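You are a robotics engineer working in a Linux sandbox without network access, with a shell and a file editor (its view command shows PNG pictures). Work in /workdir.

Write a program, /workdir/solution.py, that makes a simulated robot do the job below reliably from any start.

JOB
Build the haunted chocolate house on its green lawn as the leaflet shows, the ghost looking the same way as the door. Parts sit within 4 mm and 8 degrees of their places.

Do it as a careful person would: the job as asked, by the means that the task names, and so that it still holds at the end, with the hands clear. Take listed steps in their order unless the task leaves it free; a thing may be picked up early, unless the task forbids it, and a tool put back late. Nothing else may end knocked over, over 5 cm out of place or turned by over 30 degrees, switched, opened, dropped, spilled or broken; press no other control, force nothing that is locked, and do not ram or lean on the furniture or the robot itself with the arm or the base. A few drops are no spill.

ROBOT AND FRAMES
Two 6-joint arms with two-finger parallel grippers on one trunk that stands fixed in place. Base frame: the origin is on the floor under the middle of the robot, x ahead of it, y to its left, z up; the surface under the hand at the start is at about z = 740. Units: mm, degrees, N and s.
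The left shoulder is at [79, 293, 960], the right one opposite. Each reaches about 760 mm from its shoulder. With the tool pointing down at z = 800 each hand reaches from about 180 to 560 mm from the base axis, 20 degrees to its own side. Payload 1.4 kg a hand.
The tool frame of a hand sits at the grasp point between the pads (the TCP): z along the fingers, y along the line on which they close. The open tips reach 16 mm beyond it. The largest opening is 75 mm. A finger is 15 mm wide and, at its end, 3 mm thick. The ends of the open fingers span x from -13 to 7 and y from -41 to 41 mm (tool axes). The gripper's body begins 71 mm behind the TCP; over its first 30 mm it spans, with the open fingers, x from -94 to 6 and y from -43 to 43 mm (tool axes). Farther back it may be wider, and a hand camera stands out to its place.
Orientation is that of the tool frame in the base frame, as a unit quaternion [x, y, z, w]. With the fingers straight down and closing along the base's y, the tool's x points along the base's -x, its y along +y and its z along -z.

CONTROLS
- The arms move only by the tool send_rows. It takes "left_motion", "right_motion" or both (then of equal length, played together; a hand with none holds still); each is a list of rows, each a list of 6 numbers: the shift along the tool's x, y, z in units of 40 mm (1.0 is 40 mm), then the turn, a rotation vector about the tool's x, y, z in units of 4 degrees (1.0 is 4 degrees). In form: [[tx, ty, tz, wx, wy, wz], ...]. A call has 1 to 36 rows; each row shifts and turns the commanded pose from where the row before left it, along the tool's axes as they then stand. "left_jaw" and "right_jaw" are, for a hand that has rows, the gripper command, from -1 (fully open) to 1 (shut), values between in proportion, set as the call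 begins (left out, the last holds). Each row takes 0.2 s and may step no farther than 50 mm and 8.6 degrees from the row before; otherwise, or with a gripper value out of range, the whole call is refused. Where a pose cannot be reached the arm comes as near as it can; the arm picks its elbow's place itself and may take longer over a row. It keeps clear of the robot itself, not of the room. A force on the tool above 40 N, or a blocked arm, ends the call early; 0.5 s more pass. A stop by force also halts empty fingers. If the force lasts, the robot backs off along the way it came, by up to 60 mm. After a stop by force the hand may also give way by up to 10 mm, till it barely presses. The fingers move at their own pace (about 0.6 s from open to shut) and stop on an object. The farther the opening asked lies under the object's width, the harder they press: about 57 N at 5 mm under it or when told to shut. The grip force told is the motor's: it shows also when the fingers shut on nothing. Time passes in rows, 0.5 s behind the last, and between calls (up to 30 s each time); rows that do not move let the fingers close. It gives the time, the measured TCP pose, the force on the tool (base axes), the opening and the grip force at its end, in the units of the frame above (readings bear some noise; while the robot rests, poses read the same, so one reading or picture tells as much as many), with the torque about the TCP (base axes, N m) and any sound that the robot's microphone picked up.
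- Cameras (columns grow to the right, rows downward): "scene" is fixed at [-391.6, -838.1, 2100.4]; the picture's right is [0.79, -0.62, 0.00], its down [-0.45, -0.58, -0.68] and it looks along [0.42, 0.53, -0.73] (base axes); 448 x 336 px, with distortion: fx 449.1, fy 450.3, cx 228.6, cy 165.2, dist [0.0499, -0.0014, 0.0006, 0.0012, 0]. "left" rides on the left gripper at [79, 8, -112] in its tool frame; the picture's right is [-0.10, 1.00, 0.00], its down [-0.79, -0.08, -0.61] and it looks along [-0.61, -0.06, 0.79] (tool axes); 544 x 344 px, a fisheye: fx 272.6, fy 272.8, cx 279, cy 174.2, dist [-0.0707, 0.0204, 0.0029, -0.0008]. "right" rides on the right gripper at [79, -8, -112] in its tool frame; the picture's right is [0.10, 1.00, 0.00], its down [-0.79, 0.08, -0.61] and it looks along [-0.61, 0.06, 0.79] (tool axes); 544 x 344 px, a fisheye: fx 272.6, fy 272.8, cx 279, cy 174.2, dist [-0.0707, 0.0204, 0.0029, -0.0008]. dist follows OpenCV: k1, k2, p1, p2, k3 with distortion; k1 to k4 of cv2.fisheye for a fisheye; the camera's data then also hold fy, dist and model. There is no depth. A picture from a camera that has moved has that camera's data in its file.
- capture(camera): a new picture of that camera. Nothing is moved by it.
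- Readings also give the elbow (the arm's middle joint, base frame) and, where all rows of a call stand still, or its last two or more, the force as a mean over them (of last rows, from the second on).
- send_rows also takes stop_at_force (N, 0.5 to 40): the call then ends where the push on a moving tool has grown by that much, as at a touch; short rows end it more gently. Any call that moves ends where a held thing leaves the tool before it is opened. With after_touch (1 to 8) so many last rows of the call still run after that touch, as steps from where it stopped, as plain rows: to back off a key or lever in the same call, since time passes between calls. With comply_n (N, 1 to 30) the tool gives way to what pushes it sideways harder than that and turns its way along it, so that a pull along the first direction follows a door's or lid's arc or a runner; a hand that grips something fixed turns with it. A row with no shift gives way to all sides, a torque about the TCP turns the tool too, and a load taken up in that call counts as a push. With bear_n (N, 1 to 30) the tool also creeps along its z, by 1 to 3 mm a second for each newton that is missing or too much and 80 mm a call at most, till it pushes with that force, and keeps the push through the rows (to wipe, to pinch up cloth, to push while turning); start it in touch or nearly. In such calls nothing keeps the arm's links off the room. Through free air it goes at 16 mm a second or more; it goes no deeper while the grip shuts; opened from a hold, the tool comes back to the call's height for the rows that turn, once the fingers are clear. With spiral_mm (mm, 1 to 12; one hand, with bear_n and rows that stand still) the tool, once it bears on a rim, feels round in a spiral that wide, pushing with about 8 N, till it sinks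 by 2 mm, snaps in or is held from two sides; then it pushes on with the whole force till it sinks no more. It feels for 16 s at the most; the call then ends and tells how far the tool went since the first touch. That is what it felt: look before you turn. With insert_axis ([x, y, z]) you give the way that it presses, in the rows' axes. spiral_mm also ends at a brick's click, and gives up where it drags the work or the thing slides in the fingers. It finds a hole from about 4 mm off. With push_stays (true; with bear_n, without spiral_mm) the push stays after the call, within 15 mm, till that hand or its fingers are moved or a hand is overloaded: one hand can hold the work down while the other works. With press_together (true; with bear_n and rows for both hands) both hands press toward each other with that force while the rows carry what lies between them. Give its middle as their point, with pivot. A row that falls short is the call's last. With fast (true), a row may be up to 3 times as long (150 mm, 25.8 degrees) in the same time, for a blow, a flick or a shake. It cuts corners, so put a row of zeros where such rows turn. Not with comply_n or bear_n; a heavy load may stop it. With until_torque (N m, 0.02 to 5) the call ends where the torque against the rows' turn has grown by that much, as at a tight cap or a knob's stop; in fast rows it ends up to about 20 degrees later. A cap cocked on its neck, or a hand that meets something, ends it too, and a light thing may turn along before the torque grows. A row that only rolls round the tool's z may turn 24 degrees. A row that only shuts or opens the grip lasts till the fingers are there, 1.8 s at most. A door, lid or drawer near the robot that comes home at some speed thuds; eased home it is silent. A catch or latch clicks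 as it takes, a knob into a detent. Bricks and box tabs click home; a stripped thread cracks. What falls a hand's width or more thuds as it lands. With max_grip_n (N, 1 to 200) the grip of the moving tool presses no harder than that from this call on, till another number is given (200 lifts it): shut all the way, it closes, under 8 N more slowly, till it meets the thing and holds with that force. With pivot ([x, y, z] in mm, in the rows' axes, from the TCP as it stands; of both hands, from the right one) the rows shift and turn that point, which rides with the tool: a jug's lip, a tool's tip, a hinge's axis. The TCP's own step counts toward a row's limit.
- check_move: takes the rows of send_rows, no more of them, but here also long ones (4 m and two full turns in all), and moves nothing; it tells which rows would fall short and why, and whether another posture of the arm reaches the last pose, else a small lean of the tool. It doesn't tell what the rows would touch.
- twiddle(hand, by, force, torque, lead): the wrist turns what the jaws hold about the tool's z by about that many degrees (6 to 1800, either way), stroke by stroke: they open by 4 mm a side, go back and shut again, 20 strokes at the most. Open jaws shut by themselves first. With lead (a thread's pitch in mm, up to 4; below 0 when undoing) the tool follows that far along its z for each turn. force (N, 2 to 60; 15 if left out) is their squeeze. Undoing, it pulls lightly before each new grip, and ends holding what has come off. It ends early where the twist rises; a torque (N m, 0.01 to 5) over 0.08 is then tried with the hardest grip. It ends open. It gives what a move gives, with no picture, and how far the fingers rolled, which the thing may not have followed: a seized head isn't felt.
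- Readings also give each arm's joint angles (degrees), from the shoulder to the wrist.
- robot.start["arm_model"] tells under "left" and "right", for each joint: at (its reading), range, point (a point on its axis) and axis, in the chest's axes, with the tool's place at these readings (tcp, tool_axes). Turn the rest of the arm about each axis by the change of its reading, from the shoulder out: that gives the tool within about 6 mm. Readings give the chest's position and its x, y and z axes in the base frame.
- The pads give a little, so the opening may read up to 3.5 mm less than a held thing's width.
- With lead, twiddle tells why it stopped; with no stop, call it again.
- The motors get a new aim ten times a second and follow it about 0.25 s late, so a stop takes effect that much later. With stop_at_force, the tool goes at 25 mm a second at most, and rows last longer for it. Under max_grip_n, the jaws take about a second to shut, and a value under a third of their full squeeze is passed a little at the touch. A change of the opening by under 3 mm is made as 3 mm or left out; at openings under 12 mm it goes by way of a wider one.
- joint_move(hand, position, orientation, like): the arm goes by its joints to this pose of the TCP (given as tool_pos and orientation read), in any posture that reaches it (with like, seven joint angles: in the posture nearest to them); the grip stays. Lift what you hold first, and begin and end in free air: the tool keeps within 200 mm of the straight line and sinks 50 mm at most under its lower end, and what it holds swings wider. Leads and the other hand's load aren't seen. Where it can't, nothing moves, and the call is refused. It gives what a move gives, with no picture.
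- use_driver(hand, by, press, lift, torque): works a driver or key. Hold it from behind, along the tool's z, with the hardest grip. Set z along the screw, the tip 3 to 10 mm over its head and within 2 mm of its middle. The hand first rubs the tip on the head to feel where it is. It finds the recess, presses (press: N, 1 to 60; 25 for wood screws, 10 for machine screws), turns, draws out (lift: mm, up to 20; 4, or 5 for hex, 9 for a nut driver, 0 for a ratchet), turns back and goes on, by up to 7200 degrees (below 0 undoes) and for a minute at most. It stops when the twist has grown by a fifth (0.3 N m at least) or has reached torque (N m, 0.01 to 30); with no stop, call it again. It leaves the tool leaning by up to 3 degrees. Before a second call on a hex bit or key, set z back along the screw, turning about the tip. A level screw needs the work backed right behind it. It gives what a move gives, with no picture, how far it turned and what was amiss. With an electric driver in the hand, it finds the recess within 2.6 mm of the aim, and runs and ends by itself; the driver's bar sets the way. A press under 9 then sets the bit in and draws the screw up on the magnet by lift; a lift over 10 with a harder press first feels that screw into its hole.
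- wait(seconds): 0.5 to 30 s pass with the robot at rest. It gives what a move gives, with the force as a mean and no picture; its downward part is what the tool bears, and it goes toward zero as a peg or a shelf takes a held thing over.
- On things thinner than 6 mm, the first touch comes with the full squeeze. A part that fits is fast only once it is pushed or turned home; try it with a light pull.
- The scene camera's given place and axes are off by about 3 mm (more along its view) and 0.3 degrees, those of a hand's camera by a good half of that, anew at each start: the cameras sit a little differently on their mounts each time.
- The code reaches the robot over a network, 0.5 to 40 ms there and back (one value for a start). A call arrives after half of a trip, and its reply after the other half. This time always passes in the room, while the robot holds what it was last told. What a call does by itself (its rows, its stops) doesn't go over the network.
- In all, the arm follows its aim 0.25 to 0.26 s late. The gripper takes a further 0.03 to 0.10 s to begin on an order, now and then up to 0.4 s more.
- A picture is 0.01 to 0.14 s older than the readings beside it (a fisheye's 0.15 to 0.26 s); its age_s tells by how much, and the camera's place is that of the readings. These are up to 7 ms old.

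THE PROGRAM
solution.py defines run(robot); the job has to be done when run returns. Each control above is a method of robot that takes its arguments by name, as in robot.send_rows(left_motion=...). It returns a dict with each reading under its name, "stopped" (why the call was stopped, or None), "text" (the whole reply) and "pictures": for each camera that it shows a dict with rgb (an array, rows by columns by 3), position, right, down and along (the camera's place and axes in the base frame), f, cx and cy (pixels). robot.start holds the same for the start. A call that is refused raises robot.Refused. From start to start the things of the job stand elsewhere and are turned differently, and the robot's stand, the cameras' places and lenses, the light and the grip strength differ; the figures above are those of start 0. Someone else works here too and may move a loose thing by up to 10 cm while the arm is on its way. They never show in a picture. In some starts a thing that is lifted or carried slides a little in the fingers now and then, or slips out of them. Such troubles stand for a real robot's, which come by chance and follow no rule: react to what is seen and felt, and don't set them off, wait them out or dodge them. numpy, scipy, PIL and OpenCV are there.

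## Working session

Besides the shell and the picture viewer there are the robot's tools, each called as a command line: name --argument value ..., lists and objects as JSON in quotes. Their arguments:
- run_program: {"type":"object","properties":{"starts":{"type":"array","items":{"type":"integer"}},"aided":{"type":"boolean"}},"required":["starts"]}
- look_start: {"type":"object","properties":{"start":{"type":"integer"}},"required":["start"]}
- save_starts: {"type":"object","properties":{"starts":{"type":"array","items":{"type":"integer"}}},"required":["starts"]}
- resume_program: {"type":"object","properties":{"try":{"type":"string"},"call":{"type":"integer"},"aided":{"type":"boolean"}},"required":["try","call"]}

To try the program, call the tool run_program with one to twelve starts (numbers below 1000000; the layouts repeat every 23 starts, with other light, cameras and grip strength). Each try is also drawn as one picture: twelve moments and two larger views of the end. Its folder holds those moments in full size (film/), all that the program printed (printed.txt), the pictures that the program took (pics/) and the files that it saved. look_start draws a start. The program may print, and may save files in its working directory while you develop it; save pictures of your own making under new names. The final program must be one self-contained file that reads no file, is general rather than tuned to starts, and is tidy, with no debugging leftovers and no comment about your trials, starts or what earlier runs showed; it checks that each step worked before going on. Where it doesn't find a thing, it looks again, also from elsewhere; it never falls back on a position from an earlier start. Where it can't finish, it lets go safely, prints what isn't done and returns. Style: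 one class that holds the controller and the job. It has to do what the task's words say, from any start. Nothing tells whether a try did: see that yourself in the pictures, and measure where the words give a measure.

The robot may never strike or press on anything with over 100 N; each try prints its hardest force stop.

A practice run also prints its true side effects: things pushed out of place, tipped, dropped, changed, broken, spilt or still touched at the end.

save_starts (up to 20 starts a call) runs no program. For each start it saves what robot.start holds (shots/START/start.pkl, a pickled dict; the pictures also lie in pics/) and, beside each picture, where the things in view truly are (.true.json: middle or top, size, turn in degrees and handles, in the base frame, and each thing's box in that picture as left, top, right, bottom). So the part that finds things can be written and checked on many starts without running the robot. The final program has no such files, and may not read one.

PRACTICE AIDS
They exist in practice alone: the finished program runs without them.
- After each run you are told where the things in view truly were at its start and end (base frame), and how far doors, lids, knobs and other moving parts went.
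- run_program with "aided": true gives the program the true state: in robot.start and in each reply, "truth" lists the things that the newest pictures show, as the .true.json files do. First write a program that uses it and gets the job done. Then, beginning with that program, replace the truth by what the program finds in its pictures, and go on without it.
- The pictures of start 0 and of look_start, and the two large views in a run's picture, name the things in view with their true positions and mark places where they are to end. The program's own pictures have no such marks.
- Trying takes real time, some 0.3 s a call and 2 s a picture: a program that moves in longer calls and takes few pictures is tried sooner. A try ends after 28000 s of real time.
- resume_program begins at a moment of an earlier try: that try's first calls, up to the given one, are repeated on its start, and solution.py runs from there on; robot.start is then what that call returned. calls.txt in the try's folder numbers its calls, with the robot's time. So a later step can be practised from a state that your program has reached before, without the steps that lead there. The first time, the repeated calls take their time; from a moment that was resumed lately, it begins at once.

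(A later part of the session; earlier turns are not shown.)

View /tmp/m.png

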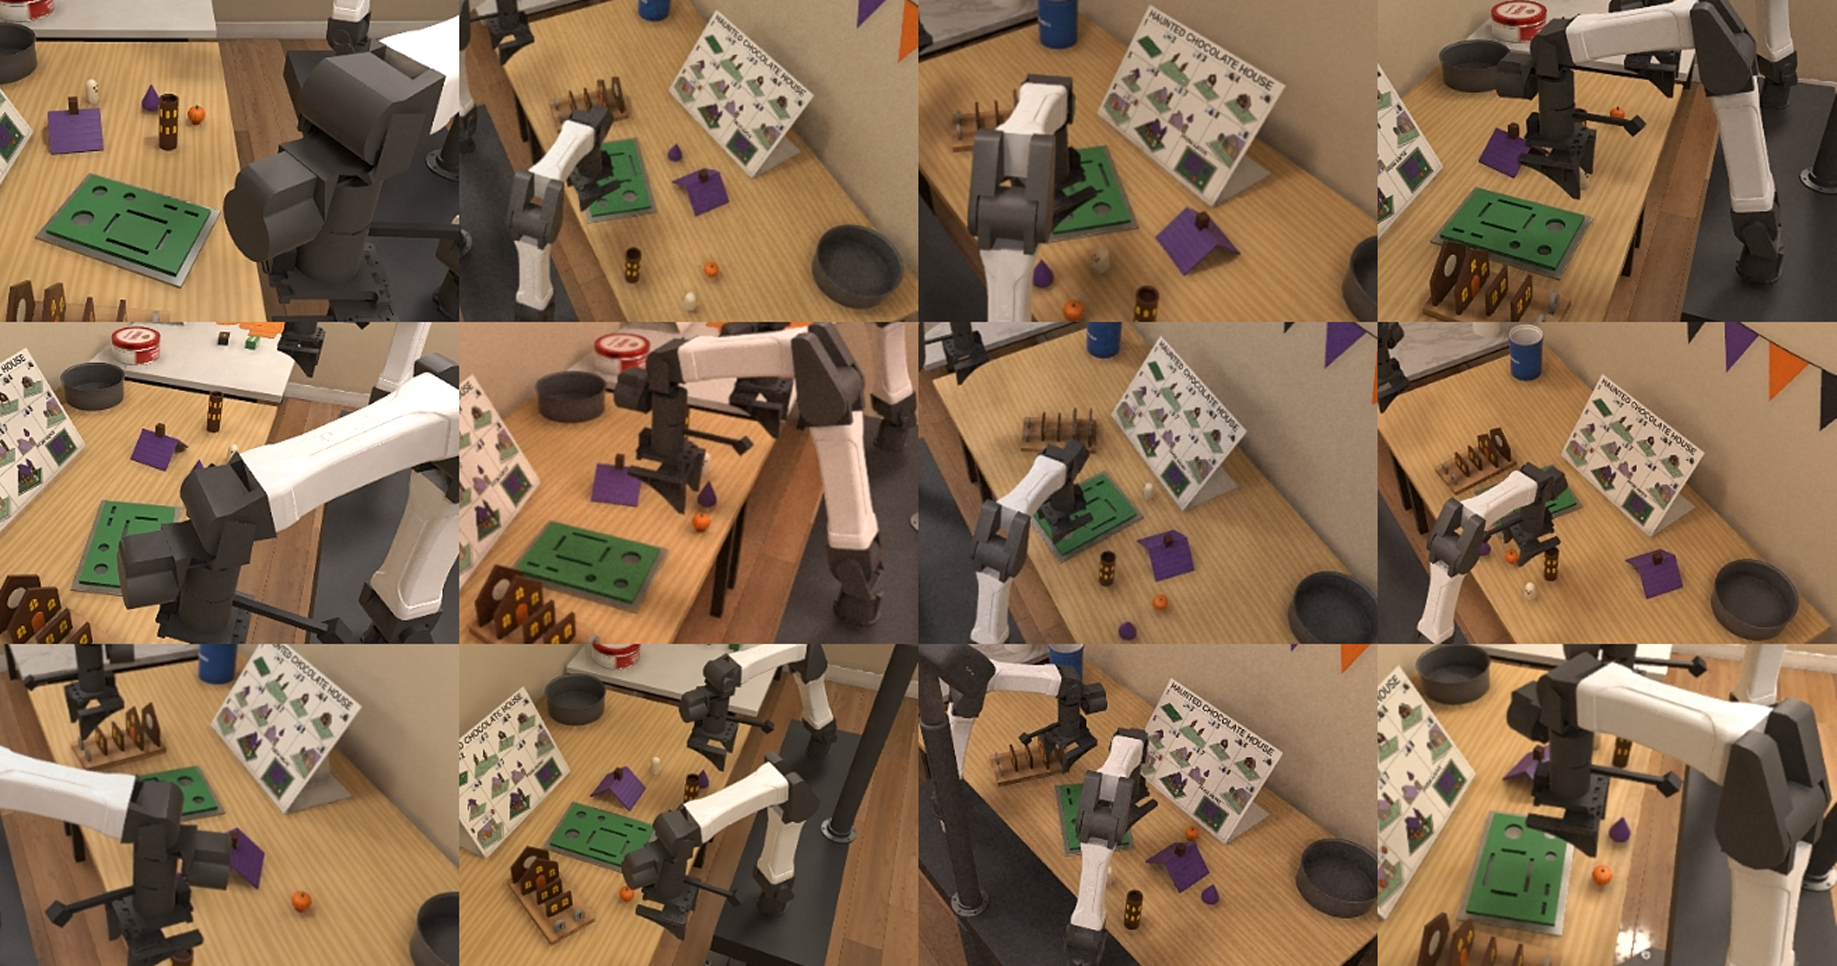

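```bash
cd /workdir && python3 - <<'E'
from ed import F
F('pt.py').sub("        th.face[90]=5","        elif th.kind=='leaflet': s.reset(th,None,shift(*s.lawn.pose[:3,3]+[285,-35,0])@turn(Z,-92),spread(1,1,1,1,1,1))\n        th.face[90]=5")
F('pt.py').sub("' '.join(b.o),flush=True)","' '.join(o for o in b.o if not (o[4]==':' and float(o.split('c')[-1])<5.2 and o[:4] not in ('tomb','roof'))),'takes',sum(o[4]==':' for o in b.o),flush=True)")
E
time ./ptall.sh $(seq 0 22) | cut -c1-330
```

```text
 1 0 sim 335 s, 158 calls, 95 pics, cpu 7 roof:l-56/24 c6.0 tomb:l-40/24 c6.0 tomb:l+8/24 c3.9 pump:r-40/16 c5.9 takes 11
 1 1 sim 417 s, 195 calls, 111 pics, cpu 12 DRAG lawn[-160.  -40. -100.] DRAG block[-140.    0.    0.] DRAG block[80.  0. -0.] DRAG block[60.  0. -0.] roof:r-32/24 c4.4 tomb:l+32/24 c6.4 tomb:l+8/24 c3.9 ghos:r+24/24 c6.0 takes 15
 1 2 sim 385 s, 184 calls, 107 pics, cpu 11 DRAG lawn[-80. -80. -40.] DRAG block[-60. -20.   0.] DRAG block[60. 20.  0.] roof:r-32/24 c4.3 tomb:l-40/24 c6.7 tomb:l+0/24 c4.7 takes 14
12 no hand can bring the spire to its place
 1 Not done: spire, tombstone, tombstone, pumpkin, ghost
 1 3 sim 199 s, 91 calls, 55 pics, cpu 247 roof:l-56/10 c14.1 takes 6
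 1 4 sim 362 s, 167 calls, 99 pics, cpu 10 DRAG lawn[  0.   0. -40.] roof:r-24/24 c5.6 tomb:l+32/24 c6.1 tomb:l+8/24 c3.9 takes 12
12 no hand can bring the tombstone to its place
 1 Not done: tombstone, tombstone, pumpkin, ghost
 1 5 sim 248 s, 114 calls, 67 pics, cpu 29 DRAG lawn[-200.  -40.   20.] roof:r-48/24 c5.4 takes 8
 1 6 sim 352 s, 167 calls, 99 pics, cpu 10 DRAG lawn[-120.    0.   -0.] roof:r-40/24 c6.3 tomb:l-40/24 c6.6 tomb:l+8/24 c3.9 pump:r+24/24 c5.5 takes 12
 1 7 sim 392 s, 182 calls, 106 pics, cpu 14 DRAG lawn[-160.  -40.   60.] roof:l-48/24 c5.2 tomb:l+32/24 c6.7 tomb:l+8/24 c3.8 pump:l+24/24 c7.4 takes 13
 1 8 sim 406 s, 187 calls, 107 pics, cpu 11 DRAG lawn[-160.  -40. -100.] DRAG block[-80. -20.   0.] DRAG block[80. 20. -0.] roof:l-32/24 c4.0 tomb:l+32/24 c6.4 tomb:l+8/24 c3.8 pump:r+0/24 c5.6 takes 14
 1 9 sim 346 s, 159 calls, 95 pics, cpu 9 roof:r-40/24 c5.1 tomb:l+32/24 c6.4 tomb:l+8/24 c4.0 takes 11
 1 10 sim 353 s, 167 calls, 99 pics, cpu 9 DRAG lawn[-80.   0. -20.] roof:r-16/24 c3.6 tomb:l+40/24 c6.1 tomb:l+8/24 c4.0 takes 12
 1 11 sim 395 s, 186 calls, 107 pics, cpu 13 DRAG lawn[-200.  -80.  100.] lawn:l+8/5 c5.5 DRAG block[-80.   0. -40.] DRAG block[80.  0. 40.] roof:r-24/24 c4.0 tomb:l-40/24 c5.9 tomb:l+8/24 c4.0 takes 14
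 1 12 sim 364 s, 167 calls, 99 pics, cpu 9 DRAG lawn[-80. -40.  80.] roof:l+40/24 c6.4 tomb:l-40/24 c6.0 tomb:l+8/24 c4.0 takes 12
 1 13 sim 374 s, 166 calls, 99 pics, cpu 8 DRAG lawn[-240.  -40.    0.] moon:l-56/24 c7.4 roof:r-40/24 c4.8 tomb:l-40/24 c6.0 tomb:l+8/24 c4.0 ghos:l-48/24 c6.3 takes 12
12 no hand can bring the tombstone to its place
 1 Not done: tombstone, tombstone, pumpkin, ghost
 1 14 sim 279 s, 131 calls, 75 pics, cpu 27 DRAG lawn[-160.   40.   80.] lawn:l+16/5 c5.4 DRAG block[-80.   0.   0.] DRAG block[80.  0.  0.] roof:r-24/24 c3.9 takes 10
 1 15 sim 345 s, 157 calls, 95 pics, cpu 7 roof:l-40/24 c4.6 tomb:l-40/24 c6.2 tomb:l+0/24 c4.7 takes 11
12 no hand can bring the ghost to its place
 1 Not done: ghost
 1 16 sim 333 s, 154 calls, 91 pics, cpu 188 DRAG lawn[-160.  -40.    0.] moon:l-48/24 c5.6 roof:r-32/24 c7.7 tomb:l-40/24 c5.8 tomb:l+8/24 c4.1 takes 11
 1 17 sim 396 s, 186 calls, 107 pics, cpu 10 DRAG lawn[-40. -40. 100.] lawn:l-40/5 c6.7 DRAG block[-40.   0.  10.] moon:l+40/24 c5.4 DRAG block[ 40.   0. -10.] roof:r-48/24 c5.8 tomb:l-40/24 c6.0 tomb:l+8/24 c4.3 pump:l+24/24 c5.4 takes 14
 1 18 sim 334 s, 157 calls, 95 pics, cpu 7 moon:l-48/24 c5.9 roof:r-32/24 c4.7 tomb:l-40/24 c6.2 tomb:l+0/24 c4.7 takes 11
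 1 19 sim 335 s, 158 calls, 95 pics, cpu 8 roof:r-32/24 c4.5 tomb:l-40/24 c6.3 tomb:l-24/24 c4.6 pump:l+24/24 c5.2 takes 11
 1 20 sim 344 s, 158 calls, 95 pics, cpu 9 roof:r-24/24 c4.1 tomb:l-40/24 c6.6 tomb:l-24/24 c4.6 takes 11
 1     b.build()
 1     ~~~~~~~^^
 1   File "/tmp/sol_pt.py", line 1649, in build
 1     self.park(arm)
 1     ~~~~~~~~~^^^^^
 1   File "/tmp/sol_pt.py", line 1289, in park
 1     self.play(arm, self.paced(arm, self.route(arm, self.posture(arm), PARKED)))
 1                                    ~~~~~~~~~~^^^^^^^^^^^^^^^^^^^^^^^^^^^^^^^^
 1   File "/tmp/sol_pt.py", line 1196, in route
 1     raise RuntimeError('there is no clear way')
 1 RuntimeError: there is no clear way
 1 21 TIMEOUT/ERR
 1 22 sim 358 s, 166 calls, 99 pics, cpu 11 DRAG lawn[-80.  40.  60.] roof:r-24/24 c3.9 tomb:l+40/24 c5.9 tomb:l+0/24 c4.8 takes 12
real	6m11.304s
user	11m9.805s
sys	0m19.151s
```

```bash
cd /workdir && python3 - <<'E'
from ed import F
d=F('dev')
d.sub("    def insert(s, arm","""    def drag(s, tray, path):
        if len(path) > 1:
            s.checkpoint('drag')
            s.say('DRAG', tray.kind, as_step(path[0])[[0, 1, 5]], '->', as_step(path[-1])[[0, 1, 5]], len(path))
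        done = super().drag(tray, path)
        if len(path) > 1: s.say('DRAGGED', done, as_step(tray.pose), tray.missed)
        return done

    def calibrate(s, view):
        super().calibrate(view)
        s.say('camera', view.arm.hand, (view.arm.camera.pose @ np.linalg.inv(view.arm.mount))[:3, 3], '%.2f' % s.tips.support)

    def insert(s, arm""")
d.sub("        s.checkpoint('advance')\n","        if len(s.steps) - len(s.steps_left()) >= getattr(s, 'until', 99): raise SystemError('enough')\n        s.checkpoint('advance')\n")
d.sub("    except Exception:\n","    except SystemError:\n        pass\n    except Exception:\n")
d.sub("        if not s.robot.n: super().survey()","        if not s.robot.n:\n            super().survey()\n            s.checkpoint('survey')")
E
printf 'def main(b):\n    b.until = 1\n    b.build()\n' > /tmp/x.py; ./build.sh dev /tmp/x.py; python3 -c "
exec(open('solution.py').read())"; export OMP_NUM_THREADS=1; python3 fc.py | head -3
```

```text
[ 0.2  0.6  0.7  0.9 55.4] [1.5 1.4 1.8 0.1 1.2]
016_start19 right [-3.4  1.1  1.6] 0.9137931034482759
016_start19 left [ 1.6  1.1 -2.2] 0.8727272727272727
```

run_program --starts '[1,5,12,17]' --aided true

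```text
start 1: the program ran to its end; ended at 104 s after 61 calls; force stops 0; side effects: none; picture: runs/018_start1/film.png
truly, at the start (base frame, mm): chocolate lawn middle [509.0, 31.0, 748.0], turned -24.0 degrees; moon gable middle [655.0, 283.0, 807.0], turned -95.0 degrees; door gable middle [607.0, 287.0, 807.0], turned -95.0 degrees; purple roof middle [641.0, -258.0, 786.0], turned -81.0 degrees; side wall middle [560.0, 291.0, 780.0], turned -95.0 degrees; side wall middle [512.0, 295.0, 780.0], turned -95.0 degrees; round tower middle [438.0, -219.0, 799.0], turned 85.0 degrees; purple spire middle [476.0, -368.0, 772.0], turned 88.0 degrees; tombstone middle [466.0, 327.0, 770.0], turned -95.0 degrees; tombstone middle [462.0, 271.0, 770.0], turned -95.0 degrees; chocolate ghost middle [618.0, -398.0, 769.0], turned -123.0 degrees; chocolate pumpkin middle [373.0, -308.0, 763.0], turned -140.0 degrees; slotted block middle [560.0, 291.0, 749.0], turned -95.0 degrees
truly, at the end (base frame, mm): chocolate lawn middle [353.0, 33.0, 748.0], turned -121.0 degrees; moon gable middle [655.0, 283.0, 807.0], turned -95.0 degrees; door gable middle [607.0, 287.0, 807.0], turned -95.0 degrees; purple roof middle [641.0, -258.0, 786.0], turned -81.0 degrees; side wall middle [560.0, 291.0, 780.0], turned -95.0 degrees; side wall middle [412.0, 87.0, 778.0], turned 149.0 degrees; round tower middle [438.0, -219.0, 799.0], turned 85.0 degrees; purple spire middle [476.0, -368.0, 772.0], turned 88.0 degrees; tombstone middle [466.0, 327.0, 770.0], turned -95.0 degrees; tombstone middle [462.0, 271.0, 770.0], turned -95.0 degrees; chocolate ghost middle [618.0, -398.0, 769.0], turned -123.0 degrees; chocolate pumpkin middle [373.0, -308.0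, 763.0], turned -140.0 degrees; slotted block middle [560.0, 291.0, 749.0], turned -95.0 degrees
.6 1.6 0.3 1.  0.5]
[46 87.2] INSERT side wall
[47 89.8]   play l 8 gap 7.2 lag [0.2 0.6 0.4] [-0.2  0.2  0.1] F [0.2, 0.3, 0.4] 
[48 89.8]   look l lawn:82/389 leaf:61/33 fing:93/54 tomb:86/21 side:94/36 side:79/24 door:85/20 moon:100/22 towe:88/52 pump:85/20 1.4s
[48 89.8]     in hand [ 1.9  0.1  9.9 -0.4 -3.1  0.3] sd [0.4 0.4 0.4 0.2 0.2 0.4]
[48 89.8]     to seat [-4.9  0.6 15.7  0.1  6.2 -0.2]
[49 91.0]   play l 2 gap 7.2 lag [-0.4 -0.7 -0.2] [ 0.  -0.2 -0.2] F [-0.8, 0.6, -0.4] 
[50 91.0]   look l lawn:83/396 leaf:61/33 fing:93/54 tomb:90/21 side:81/36 side:79/24 door:76/21 moon:100/22 towe:88/52 pump:76/21 1.5s
[50 91.0]     in hand [ 1.9  0.1  9.9 -0.5 -3.1  0.3] sd [0.5 0.3 0.4 0.2 0.3 0.3]
[50 91.0]     to seat [-3.2  0.8 16.   0.1  5.8  0.1]
[51 92.3]   play l 2 gap 7.2 lag [-0.1 -0.4  0. ] [-0.  -0.2 -0.2] F [0.2, -0.1, -0.4] 
[52 92.3]   look l lawn:83/388 leaf:61/33 fing:93/54 tomb:78/23 side:81/36 side:88/25 door:82/22 moon:100/22 towe:85/52 pump:80/20 1.8s
[52 92.3]     in hand [ 1.9  0.1  9.9 -0.4 -3.   0.3] sd [0.5 0.3 0.4 0.2 0.3 0.3]
[52 92.3]     to seat [-3.1 -0.  16.   0.1  5.7  0.2]
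[53 95.8]   play l 13 gap 7.2 lag [0.5 0.1 0.3] [0.2 0.1 0.3] F [-1.2, 1.3, -0.6] 
[54 95.8]   look l lawn:86/392 leaf:61/33 fing:93/54 tomb:90/21 side:80/35 side:83/24 door:75/20 moon:100/21 towe:87/52 pump:70/23 1.4s
[54 95.8]     in hand [ 1.9  0.1  9.9 -0.4 -3.1  0.3] sd [0.6 0.3 0.4 0.2 0.3 0.3]
[54 95.8]     to seat [-3.  -1.5  8.8  0.3  5.4 -0.2]
[55 99.2]   play l 13 gap 7.2 lag [-1.2  0.7  2.8] [0.3 0.3 0.2] F [0.8, -0.1, 3.0] 
[56 99.2]   look l lawn:91/392 leaf:61/33 fing:93/54 tomb:81/21 side:100/34 side:89/19 door:81/21 moon:100/18 towe:92/52 pump:78/23 1.7s
[56 99.2]     in hand [ 0.1 -0.2 12.  -0.2 -3.3  0.2] sd [0.3 0.4 0.4 0.3 0.2 0.4]
[56 99.2]     to seat [-1.3 -0.6 -0.8  0.5 -0.  -0.1]
[57 100.3]   play l 1 gap 7.2 lag [-0.4 -0.4  0.8] [-0.1  0.  -0. ] F [1.0, -0.8, 2.6] 
[58 101.2]   play l 1 gap 32.3 lag [ 0.3 -0.3  0.5] [-0.1  0.  -0.2] F [0.1, 0.5, -0.2] 
[59 103.1]   play l 7 gap 32.3 lag [ 0.   0.3 -1.2] [-0.1  0.  -0.2] F [0.6, -1.2, -0.6] 
[60 103.9]   play l 1 gap 32.3 lag [ 0.   0.2 -0.8] [-0.1  0.  -0.1] F [0.4, -0.3, 0.2] 
[61 103.9]   look l lawn:97/406 leaf:61/33 fing:93/54 tomb:100/9 tomb:74/27 side:90/41 side:83/42 door:73/44 moon:97/31 towe:80/49 pump:68/19 1.5s
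[61 103.9] PLACED side wall [-0.1 -0.1  0.1  0.3 -0.2  0. ] True
[61 103.9]    truth side wall [-76.7  22.8  38. ] -90.0 [746.0, 810.0]
real 134 s, cpu 18 s

start 5: the program ran to its end; ended at 153 s after 92 calls; force stops 0; side effects: none; picture: runs/018_start5/film.png
truly, at the start (base frame, mm): chocolate lawn middle [551.0, 160.0, 748.0], turned 1.0 degrees; moon gable middle [668.0, 366.0, 807.0], turned -123.0 degrees; door gable middle [628.0, 392.0, 807.0], turned -123.0 degrees; purple roof middle [581.0, -30.0, 786.0], turned -5.0 degrees; side wall middle [587.0, 418.0, 780.0], turned -123.0 degrees; side wall middle [547.0, 444.0, 780.0], turned -123.0 degrees; round tower middle [361.0, -51.0, 799.0], turned -122.0 degrees; purple spire middle [358.0, -157.0, 772.0], turned -109.0 degrees; tombstone middle [522.0, 494.0, 770.0], turned -123.0 degrees; tombstone middle [492.0, 447.0, 770.0], turned -123.0 degrees; chocolate ghost middle [511.0, -162.0, 769.0], turned 69.0 degrees; chocolate pumpkin middle [409.0, 333.0, 763.0], turned -140.0 degrees
truly, at the end (base frame, mm): chocolate lawn middle [551.0, 160.0, 748.0], turned 1.0 degrees; moon gable middle [668.0, 366.0, 807.0], turned -123.0 degrees; door gable middle [628.0, 392.0, 807.0], turned -123.0 degrees; purple roof middle [581.0, -30.0, 786.0], turned -5.0 degrees; side wall middle [587.0, 418.0, 780.0], turned -123.0 degrees; side wall middle [547.0, 444.0, 780.0], turned -123.0 degrees; round tower middle [361.0, -51.0, 799.0], turned -122.0 degrees; purple spire middle [358.0, -157.0, 772.0], turned -109.0 degrees; tombstone middle [522.0, 494.0, 770.0], turned -123.0 degrees; tombstone middle [492.0, 447.0, 770.0], turned -123.0 degrees; chocolate ghost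 middle [511.0, -162.0, 769.0], turned 69.0 degrees; chocolate pumpkin middle [409.0, 333.0, 763.0], turned -140.0 degrees
5] DRAG lawn [542.6 158.5   0.3] -> [342.6 118.5 160.3] 18
[71 117.5] TAKE lawn left lean -32 [ 84.3 -11.3  24. ] w 48.9 gap 53.9 cost 6.1
[72 121.5]   play l 10 gap 53.9 lag [ 0.5 -0.9 -0.2] [ 0.1 -0.   0. ] F [-1.3, -0.3, 0.5] 
[73 122.8]   play l 4 gap 53.9 lag [-0.4 -0.  -0.6] [0.  0.2 0.2] F [0.9, -0.7, -1.2] 
[74 122.8]   look l lawn:97/180 leaf:91/22 fing:91/55 door:83/6 moon:100/76 roof:100/55 1.1s
[75 125.0]   play l 7 gap 53.9 lag [1.2 0.3 2.6] [0.1 0.1 0.1] F [-0.4, 0.1, 0.2] 
[76 125.0]   look l lawn:91/330 leaf:91/22 fing:91/55 moon:100/76 roof:59/46 1.3s
[77 126.9]   play l 5 gap 54.2 lag [-0.2 -0.4  7.4] [ 0.1  0.1 -0. ] F [-3.8, 0.4, 9.2] 
the fingers met the lawn
[77 126.9] DRAG lawn [542.6 158.8   0.3] -> [342.6 118.8 160.3] 18
[77 126.9] TAKE lawn left lean -32 [ 84.3 -11.3  24. ] w 48.9 gap 53.9 cost 6.1
[78 130.9]   play l 10 gap 53.9 lag [-0.3 -0.1 -0.1] [ 0.1  0.1 -0. ] F [-5.0, 0.8, -0.9] 
[79 132.2]   play l 4 gap 53.9 lag [-1.1 -0.1 -0.8] [ 0.   0.1 -0.2] F [-0.4, -0.6, -0.8] 
[80 132.2]   look l lawn:91/179 leaf:91/22 fing:91/55 door:100/8 moon:96/76 roof:100/55 1.2s
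[81 134.4]   play l 7 gap 53.9 lag [-0.3 -0.5  1.7] [ 0.  -0.1 -0.3] F [0.6, -0.1, -0.1] 
[82 134.4]   look l lawn:94/326 leaf:91/22 fing:91/55 moon:100/75 roof:57/46 1.3s
[83 136.3]   play l 5 gap 54.2 lag [-0.3  0.   7.2] [ 0.  -0.  -0.3] F [-4.8, 0.9, 9.0] 
the fingers met the lawn
[83 136.3] DRAG lawn [542.7 158.6   0.3] -> [342.7 118.6 160.3] 18
[83 136.3] TAKE lawn left lean -32 [ 84.3 -11.3  24. ] w 48.9 gap 53.9 cost 6.1
[84 140.2]   play l 10 gap 53.9 lag [ 0.  -0.4 -1.1] [ 0.  -0.2 -0.3] F [-4.1, 0.9, -0.7] 
[85 141.6]   play l 4 gap 53.9 lag [-0.3  0.6 -0.4] [-0.1 -0.  -0.2] F [-0.5, 0.4, 0.7] 
[86 141.6]   look l lawn:91/178 leaf:91/22 fing:91/55 door:83/6 moon:99/76 roof:98/54 1.2s
[87 143.8]   play l 7 gap 53.9 lag [0.4 0.1 1.4] [-0.1  0.  -0.3] F [-0.6, 0.9, 0.3] 
[88 143.8]   look l lawn:92/323 leaf:91/22 fing:91/55 moon:100/76 roof:57/46 1.3s
[89 145.4]   play l 4 gap 54.2 lag [-0.1 -0.2  7.6] [ 0.1 -0.   0.1] F [-3.7, -0.4, 10.3] 
the fingers met the lawn
Not done: side wall, side wall, moon gable, door gable, roof, tower, spire, tombstone, tombstone, pumpkin, ghost
[90 148.0]   play l 10 gap 53.9 lag [ 0.5 -1.   1.6] [ 0.1 -0.4  0.1] F [2.8, -0.6, 0.0] 
[91 152.6]   play l 20 gap 53.9 lag [ 1.   1.2 -0. ] [-0.3 -0.  -0. ] F [0.3, 1.3, 0.3] 
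[92 153.3]   play r 1 gap 74.9 lag [-0.5 -0.8  0.2] [-0.1 -0.1 -0.2] F [0.7, 0.4, 0.2] 
real 176 s, cpu 29 s

start 12: the program ran to its end; ended at 162 s after 132 calls; force stops 0; side effects: none; picture: runs/018_start12/film.png
truly, at the start (base frame, mm): chocolate lawn middle [432.0, 210.0, 748.0], turned 96.0 degrees; moon gable middle [543.0, 484.0, 807.0], turned -107.0 degrees; door gable middle [497.0, 498.0, 807.0], turned -107.0 degrees; purple roof middle [561.0, -23.0, 786.0], turned 178.0 degrees; side wall middle [451.0, 513.0, 780.0], turned -107.0 degrees; side wall middle [406.0, 527.0, 780.0], turned -107.0 degrees; round tower middle [548.0, -180.0, 799.0], turned 138.0 degrees; purple spire middle [383.0, -167.0, 772.0], turned 11.0 degrees; tombstone middle [368.0, 568.0, 770.0], turned -107.0 degrees; tombstone middle [351.0, 514.0, 770.0], turned -107.0 degrees; chocolate ghost middle [351.0, 6.0, 769.0], turned 77.0 degrees; chocolate pumpkin middle [408.0, -80.0, 763.0], turned 128.0 degrees; slotted block middle [451.0, 513.0, 749.0], turned -107.0 degrees
truly, at the end (base frame, mm): chocolate lawn middle [356.0, 182.0, 748.0], turned 171.0 degrees; moon gable middle [543.0, 484.0, 807.0], turned -107.0 degrees; door gable middle [497.0, 498.0, 807.0], turned -107.0 degrees; purple roof middle [561.0, -23.0, 786.0], turned 178.0 degrees; side wall middle [451.0, 513.0, 780.0], turned -107.0 degrees; side wall middle [427.0, 150.0, 781.0], turned 81.0 degrees; round tower middle [548.0, -180.0, 799.0], turned 138.0 degrees; purple spire middle [383.0, -167.0, 772.0], turned 11.0 degrees; tombstone middle [368.0, 568.0, 770.0], turned -107.0 degrees; tombstone middle [351.0, 514.0, 770.0], turned -107.0 degrees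; chocolate ghost middle [351.0, 6.0, 769.0], turned 77.0 degrees; chocolate pumpkin middle [408.0, -80.0, 763.0], turned 128.0 degrees; leaflet middle [749.0, 143.0, 873.0], turned -88.0 degrees; slotted block middle [451.0, 513.0, 749.0], turned -107.0 degrees
  play l 2 gap 7.0 lag [-0.1  1.3  1.1] [ 0.1 -0.1  0.2] F [0.6, 0.2, -1.8] 
[117 145.6]   look l lawn:75/397 leaf:25/24 fing:82/56 side:100/38 roof:84/109 1.4s
[117 145.6]     in hand [ 1.   0.3  0.3 -0.  -0.8 -0.3] sd [0.2 0.2 0.2 0.1 0.1 0.2]
[117 145.6]     to seat [ 1.9  2.3 18.1  0.1  5.5 -0.2]
[118 146.8]   play l 2 gap 7.0 lag [-0.2  0.3  1.4] [0.  0.2 0.2] F [-0.3, 0.2, -0.5] 
[119 146.8]   look l lawn:77/398 leaf:25/24 fing:82/56 side:100/38 roof:87/105 1.3s
[119 146.8]     in hand [ 1.   0.3  0.4 -0.  -0.8 -0.3] sd [0.1 0.2 0.2 0.1 0.1 0.2]
[119 146.8]     to seat [ 1.7  1.3 18.6 -0.1  5.4 -0.2]
[120 148.1]   play l 2 gap 7.0 lag [ 1.5  0.  -0.2] [-0.2 -0.2 -0.1] F [-0.1, -0.2, -0.1] 
[121 148.1]   look l lawn:80/401 leaf:25/24 fing:82/56 side:100/38 roof:89/103 1.3s
[121 148.1]     in hand [ 1.   0.3  0.4 -0.  -0.8 -0.3] sd [0.2 0.2 0.2 0.1 0.1 0.2]
[121 148.1]     to seat [ 0.1 -0.  16.1 -0.3  5.7  0.2]
[122 149.3]   play l 2 gap 7.0 lag [-0.1 -0.2 -0.3] [ 0.1 -0.1 -0.2] F [-0.5, 0.7, 0.6] 
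[123 149.3]   look l lawn:78/409 leaf:25/24 fing:82/56 side:97/38 roof:88/104 1.5s
[123 149.3]     in hand [ 1.   0.3  0.4 -0.  -0.8 -0.3] sd [0.2 0.2 0.2 0.1 0.1 0.2]
[123 149.3]     to seat [ 0.2  1.9 15.9  0.1  5.7  0.2]
[124 152.7]   play l 13 gap 7.0 lag [ 0.6 -1.1  0.8] [-0.2 -0.2 -0. ] F [2.4, -0.6, 1.7] 
[125 152.7]   look l lawn:76/384 leaf:25/24 fing:82/56 side:100/38 roof:89/106 1.4s
[125 152.7]     in hand [ 1.   0.3  0.4  0.  -0.8 -0.3] sd [0.2 0.2 0.2 0.1 0.1 0.2]
[125 152.7]     to seat [-0.9  0.6  9.6 -0.1  5.5  0.1]
[126 156.2]   play l 13 gap 7.0 lag [ 1.  -2.2  3. ] [-0.5 -0.5 -0.2] F [-0.4, -0.4, 4.7] 
[127 156.2]   look l lawn:81/432 leaf:25/24 fing:82/56 side:100/38 roof:80/104 1.4s
[127 156.2]     in hand [ 1.   0.3  0.4  0.  -0.8 -0.3] sd [0.2 0.2 0.2 0.1 0.1 0.2]
[127 156.2]     to seat [-1.1 -0.3  2.2 -0.5  1.   0.1]
[128 157.2]   play l 1 gap 7.0 lag [ 1.2 -2.2  0.3] [-0.5 -0.1 -0.1] F [1.7, -0.6, 3.7] 
[129 159.0]   play l 1 gap 32.0 lag [ 1.  -2.8  0.3] [-0.4 -0.2 -0.1] F [-0.1, -0.8, 0.7] 
[130 161.0]   play l 7 gap 32.0 lag [-1.6 -0.9 -0.9] [ 0.1 -0.1 -0.1] F [-0.2, -0.1, -0.9] 
[131 161.7]   play l 1 gap 32.0 lag [-1.  -0.6 -0.5] [ 0.  -0.  -0.1] F [-1.0, 0.3, -0.2] 
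[132 161.7]   look l lawn:79/434 leaf:25/24 fing:82/56 side:80/56 roof:91/90 ghos:21/14 pump:50/16 1.4s
[132 161.7] PLACED side wall [-0.2  0.   0.  -0.6 -0.4 -0.3] True
[132 161.7]    truth side wall [-75.1  20.5  41. ] -90.0 [748.0, 813.0]
real 244 s, cpu 25 s

start 17: the program ran to its end; ended at 223 s after 157 calls; force stops 0; side effects: none; picture: runs/018_start17/film.png
truly, at the start (base frame, mm): chocolate lawn middle [563.0, 106.0, 748.0], turned 175.0 degrees; moon gable middle [585.0, 317.0, 807.0], turned -86.0 degrees; door gable middle [537.0, 313.0, 807.0], turned -86.0 degrees; purple roof middle [728.0, -306.0, 786.0], turned -101.0 degrees; side wall middle [489.0, 310.0, 780.0], turned -86.0 degrees; side wall middle [441.0, 307.0, 780.0], turned -86.0 degrees; round tower middle [476.0, -163.0, 799.0], turned -144.0 degrees; purple spire middle [352.0, 8.0, 772.0], turned 167.0 degrees; tombstone middle [391.0, 331.0, 770.0], turned -86.0 degrees; tombstone middle [395.0, 275.0, 770.0], turned -86.0 degrees; chocolate ghost middle [393.0, -191.0, 769.0], turned -54.0 degrees; chocolate pumpkin middle [407.0, -64.0, 763.0], turned -73.0 degrees; slotted block middle [489.0, 310.0, 749.0], turned -86.0 degrees
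truly, at the end (base frame, mm): chocolate lawn middle [519.0, 29.0, 748.0], turned -78.0 degrees; moon gable middle [585.0, 317.0, 807.0], turned -86.0 degrees; door gable middle [537.0, 313.0, 807.0], turned -86.0 degrees; purple roof middle [728.0, -306.0, 786.0], turned -101.0 degrees; side wall middle [489.0, 310.0, 780.0], turned -86.0 degrees; side wall middle [526.0, 108.0, 778.0], turned -169.0 degrees; round tower middle [476.0, -163.0, 799.0], turned -144.0 degrees; purple spire middle [352.0, 8.0, 772.0], turned 167.0 degrees; tombstone middle [391.0, 331.0, 770.0], turned -86.0 degrees; tombstone middle [395.0, 275.0, 770.0], turned -86.0 degrees; chocolate ghost middle [393.0, -191.0, 769.0], turned -54.0 degrees; chocolate pumpkin middle [407.0, -64.0, 763.0], turned -73.0 degrees; slotted block middle [489.0, 310.0, 749.0], turned -86.0 degrees; leaflet middle [870.0, 16.0, 873.0], turned -84.0 degrees
 7.1 lag [-1.7 -1.2 -0.1] [-0.1  0.1  0.1] F [-0.2, -0.5, 0.4] 
[142 204.3]   play l 10 gap 7.1 lag [ 0.4 -0.8 -1. ] [-0.1  0.1  0.1] F [-1.3, 0.1, -0.6] 
[143 207.9]   play l 15 gap 7.1 lag [-0.4 -0.4 -1.7] [-0.1 -0.1  0. ] F [0.6, 1.0, -0.6] 
[144 207.9]   look l lawn:83/404 leaf:54/41 fing:75/59 side:100/37 side:85/67 door:72/97 moon:96/49 roof:89/65 1.4s
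[144 207.9]     in hand [-4.2 -0.2  0.2 -0.  -0.5 -0.3] sd [0.3 0.3 0.4 0.2 0.2 0.5]
[144 207.9] INSERT side wall
[145 210.9]   play l 11 gap 7.1 lag [-1.5 -0.4  1.1] [-0.1  0.4 -0.1] F [0.4, 0.1, -0.5] 
[146 210.9]   look l lawn:97/326 leaf:54/41 fing:75/59 side:100/37 side:81/47 door:82/101 moon:91/47 roof:91/46 1.5s
[146 210.9]     in hand [-4.3 -0.3  0.1 -0.  -0.6 -0.3] sd [0.2 0.3 0.2 0.1 0.1 0.5]
[146 210.9]     to seat [-0.2 -0.1 16.4  0.   5.3  0.1]
[147 212.1]   play l 2 gap 7.1 lag [-0.6  0.4  0.1] [-0.1 -0.1 -0.2] F [-1.0, 0.7, -0.2] 
[148 212.1]   look l lawn:98/329 leaf:54/41 fing:75/59 side:95/37 side:83/46 door:81/100 moon:96/46 roof:91/46 1.5s
[148 212.1]     in hand [-4.3 -0.3  0.3 -0.  -0.4 -0.2] sd [0.2 0.3 0.2 0.1 0.1 0.5]
[148 212.1]     to seat [-2.   0.3 16.1 -0.   5.5  0. ]
[149 215.5]   play l 13 gap 7.1 lag [ 0.3  0.8 -0.4] [-0.  -0.1 -0. ] F [-0.9, 0.7, -0.3] 
[150 215.5]   look l lawn:98/380 leaf:54/41 fing:75/59 side:100/37 side:84/38 door:80/100 moon:93/46 roof:91/43 1.8s
[150 215.5]     in hand [-4.3 -0.3  0.3 -0.  -0.4 -0.2] sd [0.2 0.3 0.2 0.1 0.1 0.5]
[150 215.5]     to seat [-3.   0.5  7.1  0.   5.7 -0.2]
[151 218.9]   play l 13 gap 7.1 lag [0.8 1.5 0.8] [-0.3 -0.4  0.1] F [-2.2, 0.1, 4.2] 
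[152 218.9]   look l lawn:98/338 leaf:54/41 fing:75/59 side:100/30 side:95/37 door:77/95 moon:94/51 roof:97/37 1.5s
[152 218.9]     in hand [-4.3 -0.3  0.4 -0.  -0.4 -0.2] sd [0.2 0.3 0.2 0.1 0.2 0.5]
[152 218.9]     to seat [-2.2 -0.2 -1.  -0.2  0.5 -0.3]
[153 219.9]   play l 1 gap 7.1 lag [-0.2  0.4  1. ] [-0.2 -0.2  0. ] F [0.8, -0.7, 6.3] 
[154 220.8]   play l 1 gap 32.1 lag [ 1.   0.5 -1.2] [-0.1 -0.1 -0.1] F [-0.3, 0.2, 0.4] 
[155 222.7]   play l 7 gap 32.1 lag [ 0.7  0.  -3.7] [ 0.  -0.1  0. ] F [-0.9, -0.5, -0.3] 
[156 223.4]   play l 1 gap 32.1 lag [ 0.5  0.  -2.5] [ 0.  -0.2  0. ] F [-0.6, 0.0, -0.1] 
[157 223.4]   look l lawn:72/390 leaf:54/41 fing:75/59 side:87/46 side:85/68 door:81/108 moon:94/48 roof:90/61 1.6s
[157 223.4] PLACED side wall [-0.1 -0.2 -0.1 -0.  -0.9 -0.3] True
[157 223.4]    truth side wall [-75.8  23.3  38. ] -91.0 [746.0, 810.0]
real 292 s, cpu 37 s
```

```bash
cd /workdir && ls && wc -l src/*.py && cat build.sh
```

```text
base.py
build.sh
cal.pkl
cal1.py
cal2.py
cam.py
col.py
colours.pkl
colplot.py
cw19.pkl
e1.py
e2.py
e3.py
e4.py
e5.py
ed.py
face.py
fake.py
fc.py
geofit.py
geofit2.py
ih.py
inn.py
kin.py
lawnfit.pkl
lg.sh
lk.py
log.pkl
mk.sh
mo.py
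montage.py
obs.pkl
old
pics
pt.py
pt2.py
pt3.py
pt4.py
pt5.py
pt6.py
pt7.py
ptall.sh
reach.py
res.sh
runs
shots
solution.py
src
st1.py
start0
t1.py
t10.py
t11.py
t12.py
t2.py
t3.py
t4.py
t5.py
t6.py
t7.py
t8.py
t9.py
truth.py
v
vt.py
why.py
x1.py
x2.py
x3.py
  153 src/dev.py
  448 src/p1.py
  489 src/p2.py
  352 src/p3.py
  364 src/p4.py
 1806 total
#!/bin/bash
# ./build.sh [dev]
cd /workdir; cat src/p1.py src/p2.py src/p3.py src/p4.py > solution.py
if [ -n "$1" ]; then cat src/dev.py >> solution.py; fi
if [ -n "$2" ]; then cat $2 >> solution.py; fi
```

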